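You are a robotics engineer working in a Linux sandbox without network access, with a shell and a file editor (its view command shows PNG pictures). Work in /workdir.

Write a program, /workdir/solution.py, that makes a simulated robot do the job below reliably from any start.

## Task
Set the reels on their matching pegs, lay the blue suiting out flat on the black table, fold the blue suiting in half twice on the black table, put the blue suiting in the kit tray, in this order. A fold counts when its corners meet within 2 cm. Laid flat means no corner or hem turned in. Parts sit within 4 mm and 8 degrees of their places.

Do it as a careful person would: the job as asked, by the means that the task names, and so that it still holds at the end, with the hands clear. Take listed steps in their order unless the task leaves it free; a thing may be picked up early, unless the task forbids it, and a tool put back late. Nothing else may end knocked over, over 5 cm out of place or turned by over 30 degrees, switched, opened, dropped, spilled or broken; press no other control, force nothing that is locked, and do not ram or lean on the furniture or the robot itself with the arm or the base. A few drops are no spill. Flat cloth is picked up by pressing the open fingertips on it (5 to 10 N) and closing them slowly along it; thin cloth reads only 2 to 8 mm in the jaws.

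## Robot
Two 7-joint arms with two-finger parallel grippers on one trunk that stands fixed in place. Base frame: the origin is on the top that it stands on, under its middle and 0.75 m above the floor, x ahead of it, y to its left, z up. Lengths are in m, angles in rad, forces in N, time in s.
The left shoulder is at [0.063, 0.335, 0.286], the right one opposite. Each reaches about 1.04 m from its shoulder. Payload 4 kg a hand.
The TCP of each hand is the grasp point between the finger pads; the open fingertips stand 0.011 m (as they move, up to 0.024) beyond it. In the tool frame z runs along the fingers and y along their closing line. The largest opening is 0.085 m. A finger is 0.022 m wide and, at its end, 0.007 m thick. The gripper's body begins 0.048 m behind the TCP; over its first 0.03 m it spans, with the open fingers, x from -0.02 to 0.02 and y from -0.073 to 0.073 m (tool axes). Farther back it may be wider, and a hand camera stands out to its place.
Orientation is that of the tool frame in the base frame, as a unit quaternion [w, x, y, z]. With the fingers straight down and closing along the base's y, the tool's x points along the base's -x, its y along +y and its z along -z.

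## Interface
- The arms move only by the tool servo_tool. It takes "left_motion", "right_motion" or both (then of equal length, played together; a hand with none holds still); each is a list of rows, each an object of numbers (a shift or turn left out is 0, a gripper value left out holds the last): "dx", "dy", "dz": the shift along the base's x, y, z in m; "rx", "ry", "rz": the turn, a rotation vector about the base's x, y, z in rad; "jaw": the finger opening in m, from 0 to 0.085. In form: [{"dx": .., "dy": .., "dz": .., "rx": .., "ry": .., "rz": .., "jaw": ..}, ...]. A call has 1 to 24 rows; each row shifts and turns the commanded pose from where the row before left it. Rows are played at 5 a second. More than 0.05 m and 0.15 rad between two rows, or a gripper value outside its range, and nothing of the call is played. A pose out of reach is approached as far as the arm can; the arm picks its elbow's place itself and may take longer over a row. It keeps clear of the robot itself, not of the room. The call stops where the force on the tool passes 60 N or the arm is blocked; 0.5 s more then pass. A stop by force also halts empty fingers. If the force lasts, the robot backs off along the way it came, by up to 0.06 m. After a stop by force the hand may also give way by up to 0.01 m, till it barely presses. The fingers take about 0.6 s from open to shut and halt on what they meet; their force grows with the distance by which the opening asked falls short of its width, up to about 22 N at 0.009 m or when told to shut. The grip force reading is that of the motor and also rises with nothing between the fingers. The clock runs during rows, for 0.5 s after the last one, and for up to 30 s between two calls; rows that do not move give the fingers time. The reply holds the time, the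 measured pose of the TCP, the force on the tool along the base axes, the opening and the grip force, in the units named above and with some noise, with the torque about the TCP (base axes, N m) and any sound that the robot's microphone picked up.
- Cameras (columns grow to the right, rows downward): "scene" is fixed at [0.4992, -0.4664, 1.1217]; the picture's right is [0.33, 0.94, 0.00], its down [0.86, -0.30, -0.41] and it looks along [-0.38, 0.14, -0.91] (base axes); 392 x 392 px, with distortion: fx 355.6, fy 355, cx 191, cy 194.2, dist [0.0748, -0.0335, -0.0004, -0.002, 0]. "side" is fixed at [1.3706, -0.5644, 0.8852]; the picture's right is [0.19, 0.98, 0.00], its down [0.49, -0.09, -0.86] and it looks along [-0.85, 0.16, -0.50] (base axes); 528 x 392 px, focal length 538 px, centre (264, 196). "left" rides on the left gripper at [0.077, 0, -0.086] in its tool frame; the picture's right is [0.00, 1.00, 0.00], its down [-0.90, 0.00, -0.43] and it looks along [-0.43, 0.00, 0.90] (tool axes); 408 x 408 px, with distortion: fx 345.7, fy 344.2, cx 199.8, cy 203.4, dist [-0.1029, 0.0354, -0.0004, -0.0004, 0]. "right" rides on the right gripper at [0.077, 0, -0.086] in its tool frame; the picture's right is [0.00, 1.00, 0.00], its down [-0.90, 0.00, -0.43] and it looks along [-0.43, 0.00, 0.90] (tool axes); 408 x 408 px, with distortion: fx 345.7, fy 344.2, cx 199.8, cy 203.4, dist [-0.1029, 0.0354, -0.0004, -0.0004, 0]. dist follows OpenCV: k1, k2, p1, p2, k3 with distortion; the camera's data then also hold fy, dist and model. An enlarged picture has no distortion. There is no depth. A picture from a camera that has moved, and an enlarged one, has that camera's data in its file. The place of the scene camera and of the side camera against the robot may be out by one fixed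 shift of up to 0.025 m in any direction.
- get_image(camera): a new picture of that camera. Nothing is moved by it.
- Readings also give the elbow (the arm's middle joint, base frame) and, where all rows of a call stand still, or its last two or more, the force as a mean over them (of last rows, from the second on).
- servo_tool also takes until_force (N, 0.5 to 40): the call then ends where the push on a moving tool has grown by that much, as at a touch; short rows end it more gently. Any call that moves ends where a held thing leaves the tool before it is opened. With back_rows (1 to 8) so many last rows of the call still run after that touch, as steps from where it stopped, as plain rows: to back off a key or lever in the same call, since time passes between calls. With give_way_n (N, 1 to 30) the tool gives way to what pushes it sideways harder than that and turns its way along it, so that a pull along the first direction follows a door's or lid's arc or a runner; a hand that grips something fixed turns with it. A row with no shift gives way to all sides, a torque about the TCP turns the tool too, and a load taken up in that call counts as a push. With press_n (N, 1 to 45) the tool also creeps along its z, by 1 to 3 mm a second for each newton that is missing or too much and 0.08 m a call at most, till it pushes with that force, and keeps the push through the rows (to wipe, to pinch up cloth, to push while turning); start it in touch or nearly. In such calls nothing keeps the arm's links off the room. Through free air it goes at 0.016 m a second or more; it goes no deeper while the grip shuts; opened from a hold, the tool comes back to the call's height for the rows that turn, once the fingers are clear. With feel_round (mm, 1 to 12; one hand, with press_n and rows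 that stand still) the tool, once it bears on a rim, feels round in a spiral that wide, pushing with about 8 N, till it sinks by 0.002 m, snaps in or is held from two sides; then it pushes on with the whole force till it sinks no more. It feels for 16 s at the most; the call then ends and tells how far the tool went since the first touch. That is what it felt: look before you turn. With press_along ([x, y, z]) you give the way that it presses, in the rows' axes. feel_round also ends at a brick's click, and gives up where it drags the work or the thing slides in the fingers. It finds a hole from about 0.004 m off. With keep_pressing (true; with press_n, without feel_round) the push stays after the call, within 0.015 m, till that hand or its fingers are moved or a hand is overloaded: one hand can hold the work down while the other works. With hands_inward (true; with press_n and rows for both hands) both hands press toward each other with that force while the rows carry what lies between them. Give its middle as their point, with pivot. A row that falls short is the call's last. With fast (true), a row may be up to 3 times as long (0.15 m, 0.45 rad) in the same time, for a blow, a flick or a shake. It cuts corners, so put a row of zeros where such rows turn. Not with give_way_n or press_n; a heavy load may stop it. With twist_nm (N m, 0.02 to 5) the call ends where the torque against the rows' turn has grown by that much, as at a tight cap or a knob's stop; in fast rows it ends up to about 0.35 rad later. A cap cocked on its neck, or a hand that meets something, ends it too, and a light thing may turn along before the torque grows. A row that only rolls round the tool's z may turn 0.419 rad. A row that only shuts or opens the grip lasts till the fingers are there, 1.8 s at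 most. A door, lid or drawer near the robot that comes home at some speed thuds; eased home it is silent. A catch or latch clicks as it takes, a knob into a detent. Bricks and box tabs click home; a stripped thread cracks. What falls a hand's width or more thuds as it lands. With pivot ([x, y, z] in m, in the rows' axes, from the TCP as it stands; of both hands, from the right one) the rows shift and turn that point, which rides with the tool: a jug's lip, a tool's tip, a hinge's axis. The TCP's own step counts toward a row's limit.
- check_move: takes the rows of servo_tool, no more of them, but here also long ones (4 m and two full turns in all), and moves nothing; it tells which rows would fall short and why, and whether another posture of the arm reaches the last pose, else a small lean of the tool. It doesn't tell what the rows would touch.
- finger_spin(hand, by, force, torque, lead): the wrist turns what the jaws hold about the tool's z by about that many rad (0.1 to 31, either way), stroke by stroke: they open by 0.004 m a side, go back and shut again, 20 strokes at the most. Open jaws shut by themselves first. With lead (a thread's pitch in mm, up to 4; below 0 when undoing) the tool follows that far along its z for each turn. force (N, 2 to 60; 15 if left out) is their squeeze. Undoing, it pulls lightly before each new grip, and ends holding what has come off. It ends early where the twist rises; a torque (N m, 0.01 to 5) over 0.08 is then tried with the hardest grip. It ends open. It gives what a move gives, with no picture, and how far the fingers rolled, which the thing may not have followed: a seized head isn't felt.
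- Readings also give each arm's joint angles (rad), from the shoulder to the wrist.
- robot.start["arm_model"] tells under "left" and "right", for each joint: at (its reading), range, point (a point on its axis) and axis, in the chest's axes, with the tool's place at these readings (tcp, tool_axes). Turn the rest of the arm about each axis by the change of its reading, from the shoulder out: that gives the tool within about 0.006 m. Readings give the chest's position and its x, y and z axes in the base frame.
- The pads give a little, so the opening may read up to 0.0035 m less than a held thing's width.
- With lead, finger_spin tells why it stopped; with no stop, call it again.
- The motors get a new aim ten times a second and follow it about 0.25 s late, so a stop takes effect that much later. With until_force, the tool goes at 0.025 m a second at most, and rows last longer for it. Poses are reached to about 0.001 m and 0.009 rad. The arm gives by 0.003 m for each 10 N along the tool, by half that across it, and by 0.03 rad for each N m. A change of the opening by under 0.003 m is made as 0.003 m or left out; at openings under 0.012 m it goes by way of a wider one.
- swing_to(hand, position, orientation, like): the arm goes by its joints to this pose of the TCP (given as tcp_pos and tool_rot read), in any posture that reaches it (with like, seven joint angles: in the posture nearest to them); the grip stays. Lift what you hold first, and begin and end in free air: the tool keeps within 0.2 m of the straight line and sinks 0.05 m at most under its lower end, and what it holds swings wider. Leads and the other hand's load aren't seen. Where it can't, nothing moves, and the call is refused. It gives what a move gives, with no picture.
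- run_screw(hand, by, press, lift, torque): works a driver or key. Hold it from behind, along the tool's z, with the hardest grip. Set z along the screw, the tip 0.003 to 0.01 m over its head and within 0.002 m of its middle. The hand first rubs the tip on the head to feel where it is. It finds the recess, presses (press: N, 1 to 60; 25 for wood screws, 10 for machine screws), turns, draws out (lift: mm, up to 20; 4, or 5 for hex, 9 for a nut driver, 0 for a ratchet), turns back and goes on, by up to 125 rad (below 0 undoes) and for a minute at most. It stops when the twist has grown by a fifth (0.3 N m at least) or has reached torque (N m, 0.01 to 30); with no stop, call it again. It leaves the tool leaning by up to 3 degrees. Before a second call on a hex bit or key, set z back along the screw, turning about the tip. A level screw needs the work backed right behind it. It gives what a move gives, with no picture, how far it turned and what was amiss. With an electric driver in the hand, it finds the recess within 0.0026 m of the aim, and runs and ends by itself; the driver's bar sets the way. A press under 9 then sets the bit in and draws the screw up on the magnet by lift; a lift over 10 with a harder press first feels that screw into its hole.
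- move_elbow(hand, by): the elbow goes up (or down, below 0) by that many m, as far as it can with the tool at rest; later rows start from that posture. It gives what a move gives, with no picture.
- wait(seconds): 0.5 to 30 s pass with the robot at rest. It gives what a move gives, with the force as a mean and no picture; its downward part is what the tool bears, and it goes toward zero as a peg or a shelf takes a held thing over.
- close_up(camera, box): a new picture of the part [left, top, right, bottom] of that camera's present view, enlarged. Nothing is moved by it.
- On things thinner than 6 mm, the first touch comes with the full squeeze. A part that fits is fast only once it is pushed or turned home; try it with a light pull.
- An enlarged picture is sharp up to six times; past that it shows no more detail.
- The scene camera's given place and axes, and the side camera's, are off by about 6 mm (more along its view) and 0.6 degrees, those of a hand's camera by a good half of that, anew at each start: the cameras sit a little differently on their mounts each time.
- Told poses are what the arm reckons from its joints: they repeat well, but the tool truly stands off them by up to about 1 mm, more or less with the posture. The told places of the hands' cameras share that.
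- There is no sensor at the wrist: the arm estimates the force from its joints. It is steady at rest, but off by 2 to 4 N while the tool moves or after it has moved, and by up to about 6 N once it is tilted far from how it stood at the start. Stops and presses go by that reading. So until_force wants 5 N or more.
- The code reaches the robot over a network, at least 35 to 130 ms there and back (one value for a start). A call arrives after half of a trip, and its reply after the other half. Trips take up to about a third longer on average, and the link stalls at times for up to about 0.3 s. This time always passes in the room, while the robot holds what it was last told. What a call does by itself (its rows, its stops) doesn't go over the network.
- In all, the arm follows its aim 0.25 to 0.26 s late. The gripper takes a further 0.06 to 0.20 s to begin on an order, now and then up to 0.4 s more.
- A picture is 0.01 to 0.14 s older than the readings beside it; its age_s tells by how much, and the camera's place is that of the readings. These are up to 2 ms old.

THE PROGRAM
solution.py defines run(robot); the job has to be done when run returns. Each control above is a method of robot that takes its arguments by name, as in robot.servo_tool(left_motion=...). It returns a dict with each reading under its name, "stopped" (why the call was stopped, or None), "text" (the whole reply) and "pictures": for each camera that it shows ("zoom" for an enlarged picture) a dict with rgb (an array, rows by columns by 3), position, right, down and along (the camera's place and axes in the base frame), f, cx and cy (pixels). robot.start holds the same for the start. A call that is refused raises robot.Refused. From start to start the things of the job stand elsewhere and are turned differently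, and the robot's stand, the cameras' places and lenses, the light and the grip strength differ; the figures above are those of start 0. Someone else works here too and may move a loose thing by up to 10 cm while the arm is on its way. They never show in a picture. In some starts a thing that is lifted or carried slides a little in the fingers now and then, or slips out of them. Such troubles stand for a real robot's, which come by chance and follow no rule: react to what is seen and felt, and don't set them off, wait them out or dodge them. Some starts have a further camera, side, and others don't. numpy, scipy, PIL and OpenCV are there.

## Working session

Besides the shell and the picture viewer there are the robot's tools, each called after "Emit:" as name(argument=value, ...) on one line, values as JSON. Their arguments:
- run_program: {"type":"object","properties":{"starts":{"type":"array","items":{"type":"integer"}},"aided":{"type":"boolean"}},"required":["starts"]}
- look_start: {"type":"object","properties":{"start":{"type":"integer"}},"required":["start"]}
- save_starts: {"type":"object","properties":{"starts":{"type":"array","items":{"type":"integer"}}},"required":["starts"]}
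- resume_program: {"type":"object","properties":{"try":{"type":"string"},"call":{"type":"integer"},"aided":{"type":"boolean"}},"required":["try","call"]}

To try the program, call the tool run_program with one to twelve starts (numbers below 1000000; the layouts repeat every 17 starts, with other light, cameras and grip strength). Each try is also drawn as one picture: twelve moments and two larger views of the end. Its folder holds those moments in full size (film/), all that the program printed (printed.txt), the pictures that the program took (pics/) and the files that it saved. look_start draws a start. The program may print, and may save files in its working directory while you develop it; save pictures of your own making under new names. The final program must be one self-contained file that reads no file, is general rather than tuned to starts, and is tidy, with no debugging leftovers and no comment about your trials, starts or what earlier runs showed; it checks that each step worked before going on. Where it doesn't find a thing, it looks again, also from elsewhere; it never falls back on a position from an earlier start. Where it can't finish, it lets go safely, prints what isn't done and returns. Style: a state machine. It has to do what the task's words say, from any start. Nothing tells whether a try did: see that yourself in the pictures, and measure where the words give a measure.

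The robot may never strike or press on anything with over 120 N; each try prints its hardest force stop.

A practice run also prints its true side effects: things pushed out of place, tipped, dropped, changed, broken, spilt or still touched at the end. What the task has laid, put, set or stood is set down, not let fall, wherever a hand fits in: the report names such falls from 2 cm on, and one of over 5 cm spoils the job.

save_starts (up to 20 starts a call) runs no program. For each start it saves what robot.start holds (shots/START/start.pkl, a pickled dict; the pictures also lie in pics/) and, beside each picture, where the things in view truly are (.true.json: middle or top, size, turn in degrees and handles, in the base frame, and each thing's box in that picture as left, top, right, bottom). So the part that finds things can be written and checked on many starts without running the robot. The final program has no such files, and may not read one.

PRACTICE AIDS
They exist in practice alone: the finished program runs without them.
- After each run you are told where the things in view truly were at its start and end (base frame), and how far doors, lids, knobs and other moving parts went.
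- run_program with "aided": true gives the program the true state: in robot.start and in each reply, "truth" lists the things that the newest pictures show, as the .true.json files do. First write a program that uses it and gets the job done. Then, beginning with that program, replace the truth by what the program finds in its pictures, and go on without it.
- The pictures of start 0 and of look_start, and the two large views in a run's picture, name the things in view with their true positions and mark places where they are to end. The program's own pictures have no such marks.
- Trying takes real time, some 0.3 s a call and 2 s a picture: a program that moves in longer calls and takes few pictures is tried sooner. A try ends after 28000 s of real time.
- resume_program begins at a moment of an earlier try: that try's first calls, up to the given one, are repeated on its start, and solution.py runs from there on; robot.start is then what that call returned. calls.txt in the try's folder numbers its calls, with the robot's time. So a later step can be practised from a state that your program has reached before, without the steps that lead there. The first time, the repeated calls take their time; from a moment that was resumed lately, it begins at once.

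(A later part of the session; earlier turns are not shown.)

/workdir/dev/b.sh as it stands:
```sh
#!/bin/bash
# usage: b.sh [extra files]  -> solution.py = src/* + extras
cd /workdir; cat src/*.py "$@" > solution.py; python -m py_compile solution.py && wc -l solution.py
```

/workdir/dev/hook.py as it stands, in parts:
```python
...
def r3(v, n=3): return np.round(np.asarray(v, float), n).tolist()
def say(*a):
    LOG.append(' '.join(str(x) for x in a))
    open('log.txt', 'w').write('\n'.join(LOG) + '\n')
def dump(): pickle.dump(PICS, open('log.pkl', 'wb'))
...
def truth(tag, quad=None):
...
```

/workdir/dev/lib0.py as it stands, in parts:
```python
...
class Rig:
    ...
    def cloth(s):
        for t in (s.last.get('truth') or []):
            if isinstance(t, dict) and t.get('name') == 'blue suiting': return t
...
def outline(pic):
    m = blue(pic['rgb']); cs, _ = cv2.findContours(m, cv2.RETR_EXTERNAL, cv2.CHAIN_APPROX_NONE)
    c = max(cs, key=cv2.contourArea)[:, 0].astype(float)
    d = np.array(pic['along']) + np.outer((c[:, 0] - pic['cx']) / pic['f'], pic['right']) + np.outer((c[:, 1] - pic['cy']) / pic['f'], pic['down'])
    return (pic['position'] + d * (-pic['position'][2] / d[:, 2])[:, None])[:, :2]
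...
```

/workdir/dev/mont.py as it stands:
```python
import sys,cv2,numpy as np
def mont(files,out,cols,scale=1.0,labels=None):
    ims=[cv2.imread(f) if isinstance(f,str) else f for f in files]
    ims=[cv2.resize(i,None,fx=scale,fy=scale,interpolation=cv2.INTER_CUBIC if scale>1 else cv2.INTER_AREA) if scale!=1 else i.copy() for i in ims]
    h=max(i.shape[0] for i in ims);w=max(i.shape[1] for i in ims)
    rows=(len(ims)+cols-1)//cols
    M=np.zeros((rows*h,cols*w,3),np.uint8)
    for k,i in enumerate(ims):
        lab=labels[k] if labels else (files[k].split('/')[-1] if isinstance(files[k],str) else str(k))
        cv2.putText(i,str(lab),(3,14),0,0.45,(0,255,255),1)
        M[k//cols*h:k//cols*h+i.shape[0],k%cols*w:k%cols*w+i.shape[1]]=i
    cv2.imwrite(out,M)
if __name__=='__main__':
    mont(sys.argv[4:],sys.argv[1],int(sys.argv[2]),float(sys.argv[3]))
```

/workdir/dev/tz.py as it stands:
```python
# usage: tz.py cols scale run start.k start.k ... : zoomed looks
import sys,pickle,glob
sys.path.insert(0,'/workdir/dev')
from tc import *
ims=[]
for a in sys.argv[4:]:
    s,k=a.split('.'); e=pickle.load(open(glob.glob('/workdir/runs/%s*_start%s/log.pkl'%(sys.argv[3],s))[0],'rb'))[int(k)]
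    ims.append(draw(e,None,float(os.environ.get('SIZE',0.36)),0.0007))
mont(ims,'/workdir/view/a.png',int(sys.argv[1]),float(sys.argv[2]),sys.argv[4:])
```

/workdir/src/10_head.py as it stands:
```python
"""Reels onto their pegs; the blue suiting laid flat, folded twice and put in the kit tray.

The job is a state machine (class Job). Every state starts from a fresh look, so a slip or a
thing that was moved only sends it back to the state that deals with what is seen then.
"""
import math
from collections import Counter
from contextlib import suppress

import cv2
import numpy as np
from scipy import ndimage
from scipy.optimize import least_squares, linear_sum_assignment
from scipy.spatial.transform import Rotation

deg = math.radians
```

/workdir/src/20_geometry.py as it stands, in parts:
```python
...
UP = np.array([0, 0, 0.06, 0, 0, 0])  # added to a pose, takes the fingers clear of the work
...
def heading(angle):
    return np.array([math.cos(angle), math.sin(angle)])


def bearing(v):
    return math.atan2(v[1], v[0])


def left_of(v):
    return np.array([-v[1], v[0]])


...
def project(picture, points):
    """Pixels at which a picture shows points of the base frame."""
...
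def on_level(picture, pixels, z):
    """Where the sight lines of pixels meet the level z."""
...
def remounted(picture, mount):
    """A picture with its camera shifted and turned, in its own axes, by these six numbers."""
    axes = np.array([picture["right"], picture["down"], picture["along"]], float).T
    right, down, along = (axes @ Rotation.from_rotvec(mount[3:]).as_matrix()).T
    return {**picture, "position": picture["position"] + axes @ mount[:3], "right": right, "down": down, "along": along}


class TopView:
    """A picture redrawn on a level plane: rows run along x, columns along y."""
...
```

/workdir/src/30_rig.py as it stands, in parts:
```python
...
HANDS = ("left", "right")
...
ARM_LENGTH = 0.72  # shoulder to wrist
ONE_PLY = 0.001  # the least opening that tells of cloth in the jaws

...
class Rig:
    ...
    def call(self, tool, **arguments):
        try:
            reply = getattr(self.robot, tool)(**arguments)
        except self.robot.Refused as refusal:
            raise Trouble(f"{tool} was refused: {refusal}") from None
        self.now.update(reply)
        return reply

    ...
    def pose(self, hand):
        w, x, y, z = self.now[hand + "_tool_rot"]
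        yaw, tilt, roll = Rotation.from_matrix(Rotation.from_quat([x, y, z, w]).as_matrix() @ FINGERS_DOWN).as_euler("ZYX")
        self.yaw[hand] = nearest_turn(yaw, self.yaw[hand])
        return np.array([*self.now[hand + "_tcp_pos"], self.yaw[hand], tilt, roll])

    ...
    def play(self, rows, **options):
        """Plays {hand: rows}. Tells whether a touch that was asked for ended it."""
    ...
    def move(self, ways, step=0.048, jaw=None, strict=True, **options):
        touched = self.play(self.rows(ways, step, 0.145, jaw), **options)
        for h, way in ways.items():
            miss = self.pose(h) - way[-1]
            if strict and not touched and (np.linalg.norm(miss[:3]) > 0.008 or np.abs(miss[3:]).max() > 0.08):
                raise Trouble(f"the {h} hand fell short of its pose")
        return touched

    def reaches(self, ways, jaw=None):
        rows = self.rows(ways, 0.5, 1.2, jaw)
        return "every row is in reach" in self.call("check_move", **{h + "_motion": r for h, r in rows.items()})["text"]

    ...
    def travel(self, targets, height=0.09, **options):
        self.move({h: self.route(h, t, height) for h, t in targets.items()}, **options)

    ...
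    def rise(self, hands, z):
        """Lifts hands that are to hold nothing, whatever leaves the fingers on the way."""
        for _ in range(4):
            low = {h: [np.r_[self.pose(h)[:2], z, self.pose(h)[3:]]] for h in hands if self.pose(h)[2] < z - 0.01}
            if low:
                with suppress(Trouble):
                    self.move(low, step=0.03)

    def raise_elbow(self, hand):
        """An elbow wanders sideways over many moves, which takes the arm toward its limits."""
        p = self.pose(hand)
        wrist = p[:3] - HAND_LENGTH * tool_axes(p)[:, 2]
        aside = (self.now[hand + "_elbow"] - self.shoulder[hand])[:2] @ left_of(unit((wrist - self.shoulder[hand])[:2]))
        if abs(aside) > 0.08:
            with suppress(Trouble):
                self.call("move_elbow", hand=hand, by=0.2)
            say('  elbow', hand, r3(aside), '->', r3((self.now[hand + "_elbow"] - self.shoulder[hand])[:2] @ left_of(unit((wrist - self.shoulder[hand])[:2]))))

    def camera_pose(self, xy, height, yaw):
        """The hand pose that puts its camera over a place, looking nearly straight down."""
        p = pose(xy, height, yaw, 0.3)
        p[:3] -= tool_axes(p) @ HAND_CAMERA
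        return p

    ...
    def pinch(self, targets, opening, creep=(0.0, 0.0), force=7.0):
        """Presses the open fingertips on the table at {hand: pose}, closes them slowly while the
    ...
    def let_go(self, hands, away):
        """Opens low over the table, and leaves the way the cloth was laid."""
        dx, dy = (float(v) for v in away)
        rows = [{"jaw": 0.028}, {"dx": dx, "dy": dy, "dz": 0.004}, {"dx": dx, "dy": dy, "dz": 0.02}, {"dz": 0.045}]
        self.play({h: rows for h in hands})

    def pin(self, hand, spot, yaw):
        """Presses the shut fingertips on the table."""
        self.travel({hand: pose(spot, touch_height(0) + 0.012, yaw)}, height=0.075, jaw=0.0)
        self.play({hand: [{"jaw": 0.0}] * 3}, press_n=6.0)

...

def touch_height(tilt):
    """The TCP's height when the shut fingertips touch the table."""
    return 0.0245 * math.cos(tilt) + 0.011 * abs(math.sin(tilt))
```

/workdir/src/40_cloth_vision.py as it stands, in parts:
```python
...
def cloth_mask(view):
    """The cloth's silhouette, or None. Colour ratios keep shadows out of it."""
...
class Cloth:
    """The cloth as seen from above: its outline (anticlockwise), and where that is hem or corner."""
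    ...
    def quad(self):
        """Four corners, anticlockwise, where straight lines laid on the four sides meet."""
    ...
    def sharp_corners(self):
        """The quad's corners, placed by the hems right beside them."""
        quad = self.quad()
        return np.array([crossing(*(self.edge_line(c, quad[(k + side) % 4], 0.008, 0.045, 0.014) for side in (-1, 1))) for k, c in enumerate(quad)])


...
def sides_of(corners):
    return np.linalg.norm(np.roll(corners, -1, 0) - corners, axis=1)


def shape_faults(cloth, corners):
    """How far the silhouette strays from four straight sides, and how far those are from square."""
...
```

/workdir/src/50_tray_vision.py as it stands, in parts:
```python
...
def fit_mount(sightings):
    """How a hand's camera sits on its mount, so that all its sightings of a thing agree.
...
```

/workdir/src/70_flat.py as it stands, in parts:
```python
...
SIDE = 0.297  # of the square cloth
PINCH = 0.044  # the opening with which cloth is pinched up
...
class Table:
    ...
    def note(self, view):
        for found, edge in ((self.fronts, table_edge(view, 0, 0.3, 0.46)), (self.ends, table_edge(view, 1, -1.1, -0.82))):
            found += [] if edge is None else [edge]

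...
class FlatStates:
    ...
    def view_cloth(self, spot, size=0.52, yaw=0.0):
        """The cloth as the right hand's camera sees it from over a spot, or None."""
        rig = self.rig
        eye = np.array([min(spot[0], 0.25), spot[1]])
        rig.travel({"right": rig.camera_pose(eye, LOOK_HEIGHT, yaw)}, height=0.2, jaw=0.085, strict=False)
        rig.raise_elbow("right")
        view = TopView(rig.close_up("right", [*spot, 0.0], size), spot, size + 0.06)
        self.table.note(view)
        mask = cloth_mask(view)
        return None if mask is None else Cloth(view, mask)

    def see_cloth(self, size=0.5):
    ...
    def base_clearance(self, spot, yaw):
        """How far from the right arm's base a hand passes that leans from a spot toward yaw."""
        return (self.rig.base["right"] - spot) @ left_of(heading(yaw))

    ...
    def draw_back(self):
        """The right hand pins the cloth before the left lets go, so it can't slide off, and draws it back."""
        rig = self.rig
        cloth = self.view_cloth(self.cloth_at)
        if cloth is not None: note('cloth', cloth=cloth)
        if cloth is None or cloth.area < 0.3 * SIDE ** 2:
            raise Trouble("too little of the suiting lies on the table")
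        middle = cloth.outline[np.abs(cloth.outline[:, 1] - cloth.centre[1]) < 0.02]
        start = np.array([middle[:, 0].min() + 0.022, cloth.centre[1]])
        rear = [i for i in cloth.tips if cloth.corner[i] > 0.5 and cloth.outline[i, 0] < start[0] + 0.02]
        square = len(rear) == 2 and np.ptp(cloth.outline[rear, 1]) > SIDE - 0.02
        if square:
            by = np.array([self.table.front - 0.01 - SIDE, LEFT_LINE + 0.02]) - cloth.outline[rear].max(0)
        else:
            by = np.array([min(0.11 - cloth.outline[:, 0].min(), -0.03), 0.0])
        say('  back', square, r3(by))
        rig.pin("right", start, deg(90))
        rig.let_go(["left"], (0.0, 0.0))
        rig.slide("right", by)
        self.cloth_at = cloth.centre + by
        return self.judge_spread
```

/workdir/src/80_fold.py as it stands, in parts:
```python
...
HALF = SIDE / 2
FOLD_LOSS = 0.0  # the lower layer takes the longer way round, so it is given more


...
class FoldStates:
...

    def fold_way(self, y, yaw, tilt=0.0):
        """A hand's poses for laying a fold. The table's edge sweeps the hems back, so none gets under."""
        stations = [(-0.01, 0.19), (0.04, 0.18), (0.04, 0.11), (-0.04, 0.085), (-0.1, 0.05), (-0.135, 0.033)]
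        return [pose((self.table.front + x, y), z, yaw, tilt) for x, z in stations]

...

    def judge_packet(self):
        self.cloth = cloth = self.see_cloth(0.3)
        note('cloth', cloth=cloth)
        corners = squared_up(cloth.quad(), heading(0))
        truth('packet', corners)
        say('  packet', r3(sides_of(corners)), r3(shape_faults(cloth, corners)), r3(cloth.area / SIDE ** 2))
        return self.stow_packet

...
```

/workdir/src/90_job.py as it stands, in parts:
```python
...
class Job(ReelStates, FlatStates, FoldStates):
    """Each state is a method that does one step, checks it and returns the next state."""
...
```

```bash
cd /workdir && for s in 310 303 311; do echo == $s; grep -v -e quad -e elbow runs/037_start$s/log.txt | sed 's/top [0-9.]* //; s/, /,/g' | cut -c1-130 | sed -n 2,26p; done; python dev/tz.py 6 0.75 037 303.5 303.6 303.7 303.8 303.9 303.10 310.2 310.3 310.5 310.6 310.7 310.8 311.2 311.3 311.4 311.5 311.6 311.7
```

```text
== 310
  pull [0.002]
look 1 open 0.88 [[337,-695,3],[131,-764,0],[41,-489,1],[319,-421,0]]
  pair score 0.528 hem 0.94 [1.0,1.0] True best 0.528 left [0.074,-0.513] [50.0,38.0]
  spread [0.0025,0.0015] span 0.239 True t 44.7
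look 2 open 0.81 [[201,-759,0],[414,-734,-41],[379,-495,13],[161,-481,0]]
  back True [-0.105,0.013]
look 3 open 0.81 [[201,-759,0],[411,-732,-43],[398,-460,-23],[161,-481,0]]
  pair score 0.474 hem 0.89 [0.5,1.0] False best 0.474 left [0.176,-0.493] [90.0,30.0]
spread: the left hand fell short of its pose
look 4 open 0.81 [[201,-759,0],[410,-732,-43],[398,-460,-23],[161,-481,0]]
  pair score 0.477 hem 0.88 [0.5,1.0] False best 0.477 left [0.172,-0.494] [82.0,30.0]
  spread [0.0027,0.0025] span 0.263 False t 107.3
look 5 open 0.82 [[390,-759,-28],[173,-773,0],[155,-481,4],[369,-490,1]]
  back True [-0.106,0.014]
look 6 open 0.79 [[399,-750,-79],[175,-773,0],[156,-481,4],[397,-469,-59]]
  pair score 0.531 hem 0.95 [1.0,1.0] True best 0.531 left [0.184,-0.496] [90.0,30.0]
  spread [0.0015,0.002] span 0.256 True t 153.9
look 7 open 0.83 [[158,-765,0],[423,-744,-55],[374,-478,4],[196,-508,2]]
  back False [-0.038,0.0]
look 8 open 0.78 [[161,-763,0],[394,-756,-72],[387,-470,-68],[198,-508,2]]
  pair score 0.388 hem 0.76 [0.0,1.0] False best 0.388 left [0.224,-0.49] [82.0,30.0]
  spread [0.0025,0.002] span 0.281 False t 204.2
look 9 open 0.79 [[412,-762,-61],[157,-747,0],[190,-452,3],[361,-512,2]]
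  back True [-0.124,-0.013]
look 10 open 0.77 [[393,-774,-66],[158,-747,0],[190,-451,3],[402,-496,-84]]
== 303
  missed ['right']
  pull [0.0019]
look 2 open 0.4 [[310,-664,0],[162,-603,0],[190,-547,6],[269,-482,0]]
  pair score 0.306 hem 0.93 [0.0,1.0] False best 0.313 left [0.327,-0.504] [74.0,46.0]
  spread [0.0019,0.0017] span 0.131 False t 56.4
look 3 open 0.52 [[390,-619,-54],[148,-615,1],[150,-419,25],[302,-488,0]]
  back False [-0.034,0.0]
look 4 open 0.52 [[384,-625,-55],[147,-614,1],[150,-419,25],[302,-488,0]]
  pair score 0.256 hem 0.74 [0.0,1.0] False best 0.256 left [0.19,-0.441] [90.0,22.0]
  spread [0.0024,0.0019] span 0.25 False t 110.5
look 5 open 0.86 [[139,-761,0],[422,-742,-19],[379,-475,16],[152,-483,0]]
  back False [-0.03,0.0]
look 6 open 0.85 [[139,-761,0],[400,-749,-41],[384,-481,-41],[152,-484,0]]
  pair score 0.49 hem 0.87 [0.8,1.0] True best 0.49 left [0.175,-0.492] [82.0,30.0]
  spread [0.0017,0.0019] span 0.25 True t 155.5
look 7 open 0.8 [[370,-754,3],[144,-741,1],[154,-450,11],[360,-490,1]]
  back True [-0.092,-0.012]
look 8 open 0.82 [[293,-762,2],[66,-751,1],[73,-461,12],[284,-489,1]]
  pair score 0.507 hem 0.95 [0.7,1.0] True best 0.507 left [0.1,-0.502] [50.0,30.0]
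  spread [0.0017,0.0019] span 0.236 True t 200.4
look 9 open 0.87 [[134,-739,1],[417,-730,-29],[361,-481,10],[157,-459,0]]
  back False [-0.03,0.0]
look 10 open 0.92 [[116,-739,1],[402,-738,-20],[390,-468,-27],[144,-459,0]]
  pair score 0.499 hem 0.88 [0.8,1.0] True best 0.499 left [0.167,-0.468] [82.0,22.0]
  spread [0.0019,0.0019] span 0.248 True t 242.4
== 311
  pull [0.002]
look 1 open 0.87 [[390,-682,-2],[103,-720,0],[49,-488,7],[311,-405,0]]
  pair score 0.376 hem 0.87 [1.0,1.0] False best 0.447 left [0.087,-0.509] [58.0,30.0]
  spread [0.0017,0.002] span 0.227 False t 49.0
look 2 open 0.84 [[194,-768,0],[409,-721,-65],[366,-517,6],[155,-486,0]]
  back True [-0.117,0.024]
look 3 open 0.95 [[82,-747,0],[343,-713,0],[309,-438,0],[62,-470,0]]
  pair score 0.496 hem 0.92 [1.0,1.0] True best 0.496 left [0.277,-0.463] [98.0,22.0]
  spread [0.002,0.0017] span 0.254 True t 95.0
look 4 open 0.8 [[164,-737,0],[387,-739,-49],[376,-483,3],[202,-504,3]]
  back False [-0.031,0.0]
look 5 open 0.86 [[154,-735,0],[393,-745,-31],[376,-467,-39],[190,-502,1]]
  pair score 0.36 hem 0.87 [0.0,1.0] False best 0.36 left [0.159,-0.525] [82.0,30.0]
  spread [0.0017,0.0017] span 0.209 False t 141.1
look 6 open 0.75 [[370,-704,2],[161,-725,0],[170,-454,4],[345,-456,8]]
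  back False [-0.03,0.0]
look 7 open 0.76 [[349,-705,2],[140,-727,0],[166,-456,8],[327,-454,9]]
  pair score 0.411 hem 0.82 [0.2,1.0] False best 0.411 left [0.17,-0.487] [82.0,22.0]
  spread [0.0041,0.0017] span 0.243 False t 186.8
look 8 open 0.78 [[164,-709,0],[375,-741,6],[377,-482,18],[182,-426,0]]
  back True [-0.119,-0.035]
look 9 open 0.78 [[158,-713,0],[398,-740,-44],[421,-510,-51],[177,-429,0]]
  pair score 0.503 hem 0.92 [1.0,1.0] True best 0.503 left [0.201,-0.452] [82.0,22.0]
  spread [0.0017,0.0017] span 0.252 True t 230.4
look 10 open 0.82 [[400,-753,-66],[157,-748,1],[171,-455,4],[362,-495,5]]
```

View /workdir/view/a.png

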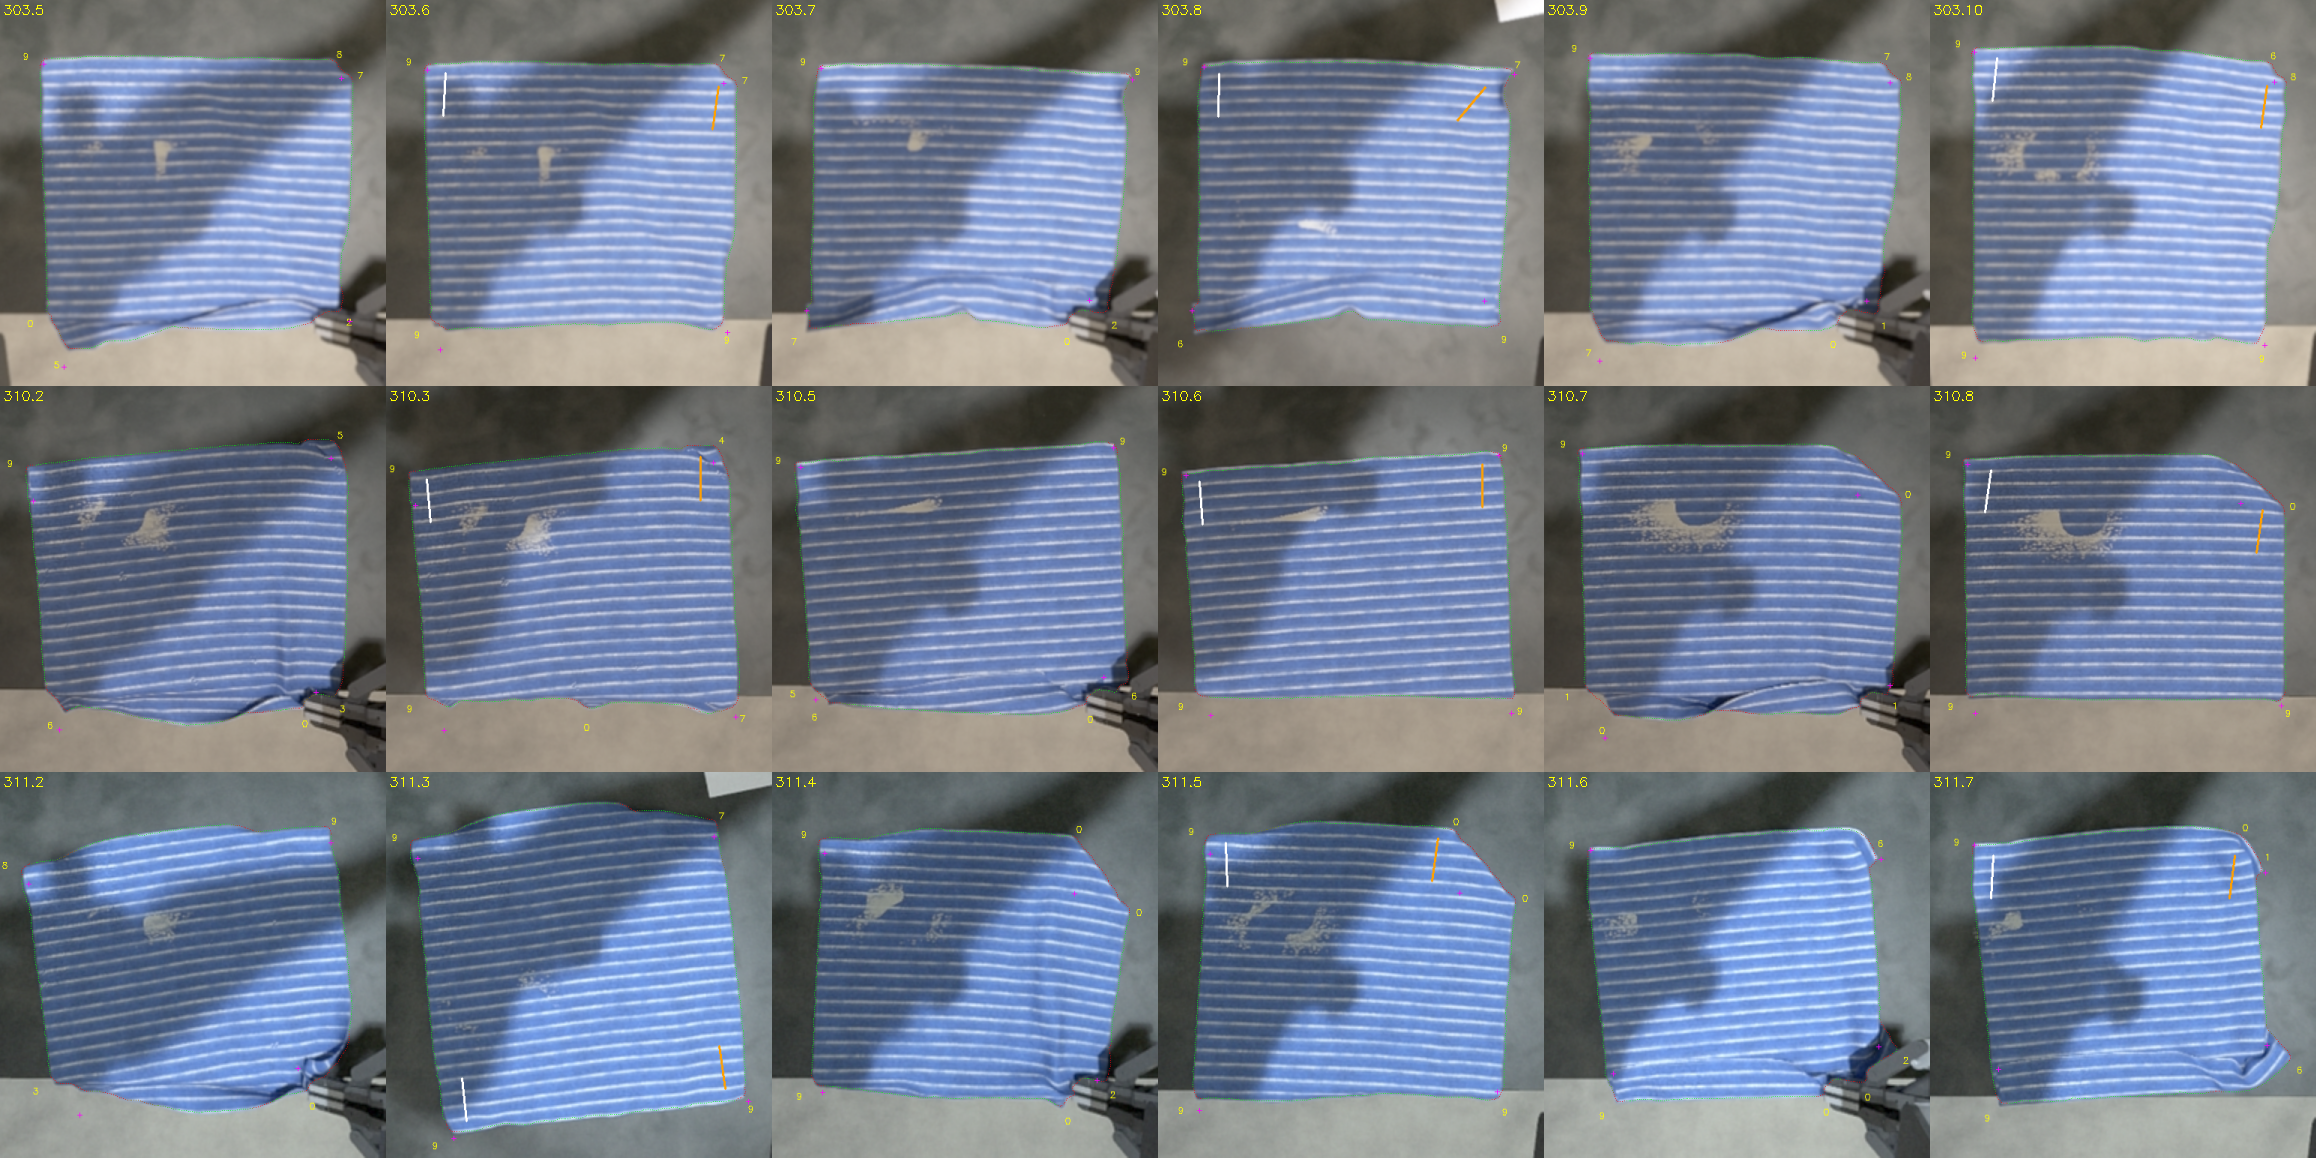

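```bash
cd /workdir && python - <<'E'
def sub(f,a,b):
    s=open(f).read(); assert s.count(a)==1,(f,a,s.count(a)); open(f,'w').write(s.replace(a,b))
f='src/30_rig.py'
s=open(f).read()
a=s.index("    def raise_elbow"); b=s.index("    def camera_pose")
s=s[:a]+'''    def untwist(self, hand):
        """Over many moves an arm winds itself round its upper arm, which takes it toward its limits."""
        q = self.now[hand + "_joint angles"]
        if abs(q[2]) > 0.45:
            with suppress(Trouble):
                self.call("swing_to", hand=hand, position=self.now[hand + "_tcp_pos"], orientation=self.now[hand + "_tool_rot"],
                          like=[q[0] - q[2], q[1], 0.0, q[3], 0.0, q[5], q[6]])
            say('  untwist', hand, r3(q, 2), r3(self.now[hand + "_joint angles"], 2))

'''+s[b:]
a=s.index("    def pin(self"); b=s.index("def touch_height")
s=s[:a]+'''    def pin(self, hand, spot, yaw, jaw=0.0):
        """Presses the fingertips on the table."""
        touch = pose(spot, touch_height(0, jaw), yaw)
        self.travel({hand: touch + [0, 0, 0.016, 0, 0, 0]}, height=0.075, jaw=jaw)
        self.move({hand: [touch]}, step=0.006)
        self.play({hand: [{"jaw": jaw}] * 2}, press_n=PIN_FORCE)
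        say('  pin', r3(self.pose(hand)[2], 4), self.now[hand + '_ft_force'])

    def slide(self, hand, by, turn=0.0):
        """Draws and turns pinned cloth on the table, and lifts off."""
        n = max(1, math.ceil(np.linalg.norm(by) / 0.012), math.ceil(abs(turn) / 0.08))
        self.play({hand: [{"dx": float(by[0] / n), "dy": float(by[1] / n), "rz": float(turn / n)}] * n}, press_n=PIN_FORCE)
        say('  slid', r3(self.pose(hand)[2], 4), self.now[hand + '_ft_force'])
        self.rise([hand], 0.08)


'''+'''def touch_height(tilt, jaw=0.0):
    """The TCP's height when the fingertips touch the table. They draw back as they open."""
    return (0.0245 - 0.0135 * (jaw / 0.085) ** 3) * math.cos(tilt) + 0.011 * abs(math.sin(tilt))
'''
s=s.replace("ONE_PLY = 0.001","PIN_FORCE = 8.0\nONE_PLY = 0.001")
open(f,'w').write(s)
f='src/70_flat.py'
sub(f,'rig.raise_elbow("right")','rig.untwist("right")')
sub(f,"by = np.array([min(0.11 - cloth.outline[:, 0].min(), -0.03), 0.0])","by = np.array([min(self.table.front - SIDE + 0.005 - cloth.outline[:, 0].min(), -0.03), 0.0])")
f='src/80_fold.py'
s=open(f).read()
a=s.index("    def fold_way"); b=s.index("    def judge_packet")
s=s[:a]+'''    def fold_way(self, y, yaw, tilt, farther):
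        """A hand's poses for laying a fold. The table's edge sweeps the hems back, so none gets under."""
        stations = [(-0.01, 0.19), (0.04, 0.18), (0.04, 0.11), (-0.04, 0.085), (-0.1, 0.05), (-0.135, 0.033), (-0.136 - farther, 0.033)]
        return [pose((self.table.front + x, y), z, yaw, tilt) for x, z in stations]

    def fold(self, corners, inset, line, farther):
        """Both hands fold a quad's rear half onto its front half. Tells whether they got there."""
        rig = self.rig
        middles = {"left": corners[2:].mean(0), "right": corners[:2].mean(0)}
        yaw = bearing(middles["left"] - middles["right"])
        spots = {h: middles[h] + inset * inward * heading(yaw) for h, inward in zip(HANDS, (-1, 1))}
        span = np.linalg.norm(spots["left"] - spots["right"]) - 0.003
        lean = 0.0 if span > 0.15 else deg(-10)
        for skew, tilt in np.radians([(skew, tilt) for skew in (0, -6, -12) for tilt in (31, 38, 45)]):
            holds = {"left": pose(spots["left"], 0.025, yaw + skew, tilt), "right": pose(spots["right"], 0.025, yaw, lean)}
            ways = {"left": self.fold_way(line, deg(90) + skew, tilt, farther), "right": self.fold_way(line - span, deg(90), lean, farther)}
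            if self.base_clearance(spots["left"], yaw + skew) > 0.118 and rig.reaches({h: [p + UP, p, p + UP, *ways[h]] for h, p in holds.items()}, PINCH):
                break
        else:
            say('no holds', rig.now['text'][:300])
            raise SystemExit
        say('fold', r3(math.degrees(yaw), 1), r3(math.degrees(skew), 0), r3(math.degrees(tilt), 0), rig.pinch(holds, PINCH, force=9.0), rig.now['time'])
        truth('pinched')
        rig.move({h: [holds[h] + UP, np.r_[holds[h][:2], 0.19, holds[h][3:]], ways[h][0]] for h in holds}, step=0.03)
        truth('hang')
        rig.move({h: ways[h][1:] for h in holds}, step=0.022)
        truth('laid')
        rig.let_go(HANDS, (-0.012, 0.0))
        self.cloth_at = np.array([self.table.front - 0.085 - farther, line - span / 2])
        return True

    def fold_square(self):
        """The first fold. A second look, from the far side, tells how the camera sits on the hand."""
        rig = self.rig
        other = self.view_cloth(self.cloth_at, 0.46, deg(175))
        if other is None or np.linalg.norm(other.centre - self.cloth.centre) > 0.025:
            return self.judge_spread
        sightings = [[(c.view.picture, np.r_[corner, 0.0]) for corner in squared_up(c.sharp_corners(), heading(0))] for c in (self.cloth, other)]
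        mount = fit_mount(list(zip(*sightings)))
        rig.mount["right"] = rig.mount["right"] + mount
        corners = np.mean([[on_level(remounted(p, mount), project(p, c), 0.0) for p, c in s] for s in sightings], axis=0)
        truth('flat', corners)
        self.fold(corners, 0.025, -0.44, 0.025)
        return self.judge_strip

    def judge_strip(self):
        self.cloth = cloth = self.see_cloth(0.42)
        note('cloth', cloth=cloth)
        corners = squared_up(cloth.sharp_corners(), heading(0))
        truth('strip', corners)
        sides = sides_of(corners)
        say('  strip', r3(sides), r3(shape_faults(cloth, cloth.quad())), r3(cloth.area / SIDE ** 2))
        return self.turn_strip if sides[0] < sides[1] else self.fold_strip

    def turn_strip(self):
        """Turns the strip to lie along x, since the left hand only gets there closing along x."""
        rig = self.rig
        corners = squared_up(self.cloth.quad(), heading(0))
        along = bearing(corners[2] + corners[3] - corners[0] - corners[1])
        self.cloth_at = np.array([self.table.front - HALF - 0.003, -0.54])
        rig.pin("right", corners.mean(0), along + math.pi / 2, 0.085)
        rig.slide("right", self.cloth_at - corners.mean(0), -along)
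        return self.judge_strip

    def fold_strip(self):
        self.fold(squared_up(self.cloth.sharp_corners(), heading(0)), 0.02, -0.44, 0.0)
        return self.judge_packet

'''+s[b:]
s=s.replace("FOLD_LOSS = 0.0  # the lower layer takes the longer way round, so it is given more\n","")
open(f,'w').write(s)
E
cat > dev/x9.py <<'E'
def print(*a):
    say(*a)
    raise SystemExit
def run(robot):
    import os
    job = Job(robot); job.fallback = job.judge_strip; job.cloth_at = np.array([0.28, -0.55])
    # stand in for the calibration that the first fold made
    job.rig.mount['right'] = np.array(MOUNT)
    Job.stow_packet = lambda self: (_ for _ in ()).throw(SystemExit)
    try: job.run()
    except SystemExit: pass
    finally:
        say(dict(job.visits), job.rig.now['time'])
        dump()
E
cat > dev/mount.py <<'E'
# usage: mount.py run : the right camera's mount as fold_square found it
import pickle,glob,sys
exec(''.join(open(f).read() for f in sorted(glob.glob('/workdir/src/[1245]0*.py'))))
def squared_up(corners, towards): return np.roll(corners, -np.argmin(corners @ (towards + left_of(towards))), axis=0)
L=pickle.load(open(f'/workdir/runs/{sys.argv[1]}/log.pkl','rb'))
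k=[i for i,e in enumerate(L) if e['cam']=='right' and e['pic']['right'][1]<-0.9][-1]
S=[]
for e in L[k-1:k+1]:
    v=TopView(e['pic'],L[k-1]['cloth']['centre'],0.5); c=Cloth(v,cloth_mask(v))
    S.append([(e['pic'],np.r_[q,0]) for q in squared_up(c.sharp_corners(),heading(0))])
print('MOUNT =',fit_mount(list(zip(*S))).round(5).tolist())
E
python dev/mount.py 037_start305 | tee dev/m.py; dev/b.sh dev/hook.py dev/m.py dev/x9.py
```

```text
MOUNT = [7e-05, 0.00358, 0.0004, 0.00086, 0.00025, 2e-05]
1284 solution.py
```

Emit:
resume_program(try="037_start305", call=51, aided=true)

```text
start 305: the program ran to its end; ended at 167 s after 22 calls; force stops 0; side effects: none; picture: runs/038_start305/film.png
truly, at the start (base frame, m): kit tray middle [0.234, -0.107, 0.02], turned 1.0 degrees; cream thread reel middle [0.286, -0.176, 0.031], turned 1.0 degrees; teal thread reel middle [0.18, -0.17, 0.031], turned 1.0 degrees; orange thread reel middle [0.192, -0.088, 0.031], turned 1.0 degrees; purple thread reel middle [0.29, -0.094, 0.031], turned 1.0 degrees; blue suiting middle [0.037, -0.708, 0.012], its own corners [[-0.043, -0.736, 0.0], [-0.028, -0.631, 0.0], [0.005, -0.647, 0.034], [0.156, -0.796, 0.0]], 35% lying open; black table top [-0.057, -0.129, 0.0], turned 90.0 degrees; kit tray top [0.235, -0.137, 0.005], turned 1.0 degrees
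truly, at the end (base frame, m): kit tray middle [0.234, -0.107, 0.02], turned 1.0 degrees; cream thread reel middle [0.286, -0.176, 0.031], turned 1.0 degrees; teal thread reel middle [0.18, -0.17, 0.031], turned 1.0 degrees; orange thread reel middle [0.192, -0.088, 0.031], turned 1.0 degrees; purple thread reel middle [0.29, -0.094, 0.031], turned 1.0 degrees; blue suiting middle [0.294, -0.506, 0.003], its own corners [[0.352, -0.581, 0.0], [0.364, -0.57, 0.001], [0.355, -0.588, 0.0], [0.355, -0.581, 0.003]], 26% lying open; black table top [-0.057, -0.129, 0.0], turned 90.0 degrees; kit tray top [0.235, -0.137, 0.005], turned 1.0 degrees
```

```bash
cd /workdir && r=$(ls -d runs/* | tail -1) && cat $r/log.txt | grep -v '^look' ; python dev/tc.py 4 1.6 L
```

```text
   T strip [[365, -696, 1], [364, -692, 0], [364, -399, 0], [363, -401, 1]] open 0.52 top 0.011 R [-1, 4, -1] L [1, 2, -1]
  strip [0.142, 0.292, 0.144, 0.289] [0.005, 0.003, 0.0] 0.486
  pin 0.0122 [0.2, 0.3, 9.2]
  slid 0.0121 [3.7, -0.2, 6.8]
   T strip [[78, -616, 1], [82, -615, 0], [374, -605, 0], [371, -604, 1]] open 0.49 top 0.01 R [4, 1, -1] L [3, -1, -1]
  strip [0.292, 0.144, 0.292, 0.145] [0.004, 0.003, 0.002] 0.482
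fold 92.1 0.0 31.0 [0.0039, 0.002] 149.7
   T pinched [[97, -617, 1], [99, -615, 0], [355, -609, 0], [352, -608, 1]] open 0.44 top 0.032 
   T hang [[346, -574, 39], [345, -562, 30], [343, -582, 48], [352, -568, 46]] open 0.08 top 0.184 rel [[0, -2, -2], [-2, 10, -11], [-4, -10, 7], [6, 4, 5]] max 26
   T laid [[353, -580, 0], [364, -570, 1], [355, -588, 0], [355, -581, 3]] open 0.24 top 0.026 rel [[-4, 0, -1], [7, 10, 0], [-2, -8, -1], [-2, -1, 2]] max 20
   T packet [[352, -581, 0], [364, -570, 1], [355, -588, 0], [355, -581, 3]] open 0.26 top 0.018 rel [[-4, -1, -1], [8, 10, 0], [-2, -8, -1], [-2, -1, 2]] max 20
  packet [0.144, 0.152, 0.149, 0.144] [0.007, 0.002, 0.008] 0.246
{'judge_strip': 2, 'turn_strip': 1, 'fold_strip': 1, 'judge_packet': 1, '<lambda>': 1} 167.1
```

```bash
cd /workdir; ls; ls src dev; wc -l src/*; cat dev/b.sh
```

```text
__pycache__
dev
pics
runs
shots
solution.py
src
start0
view
dev:
b.sh
chain.py
e1.py
e10.py
e11.py
e12.py
e13.py
e14.py
e15.py
e16.py
e17.py
e18.py
e19.py
e2.py
e3.py
e4.py
e5.py
e6.py
e7.py
e8.py
e9.py
hook.py
last.sh
lib0.py
m.py
mont.py
mount.py
t1.py
t2.py
tc.py
te.py
tt.py
tv.py
tz.py
vr.py
vz.py
x1.py
x2.py
x3.py
x4.py
x5.py
x6.py
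x7.py
x8.py
x9.py

src:
10_head.py
20_geometry.py
30_rig.py
40_cloth_vision.py
50_tray_vision.py
60_reels.py
70_flat.py
80_fold.py
90_job.py
   17 src/10_head.py
  117 src/20_geometry.py
  197 src/30_rig.py
  149 src/40_cloth_vision.py
  213 src/50_tray_vision.py
  145 src/60_reels.py
  212 src/70_flat.py
  123 src/80_fold.py
   48 src/90_job.py
 1221 total
#!/bin/bash
# usage: b.sh [extra files]  -> solution.py = src/* + extras
cd /workdir; cat src/*.py "$@" > solution.py; python -m py_compile solution.py && wc -l solution.py
```

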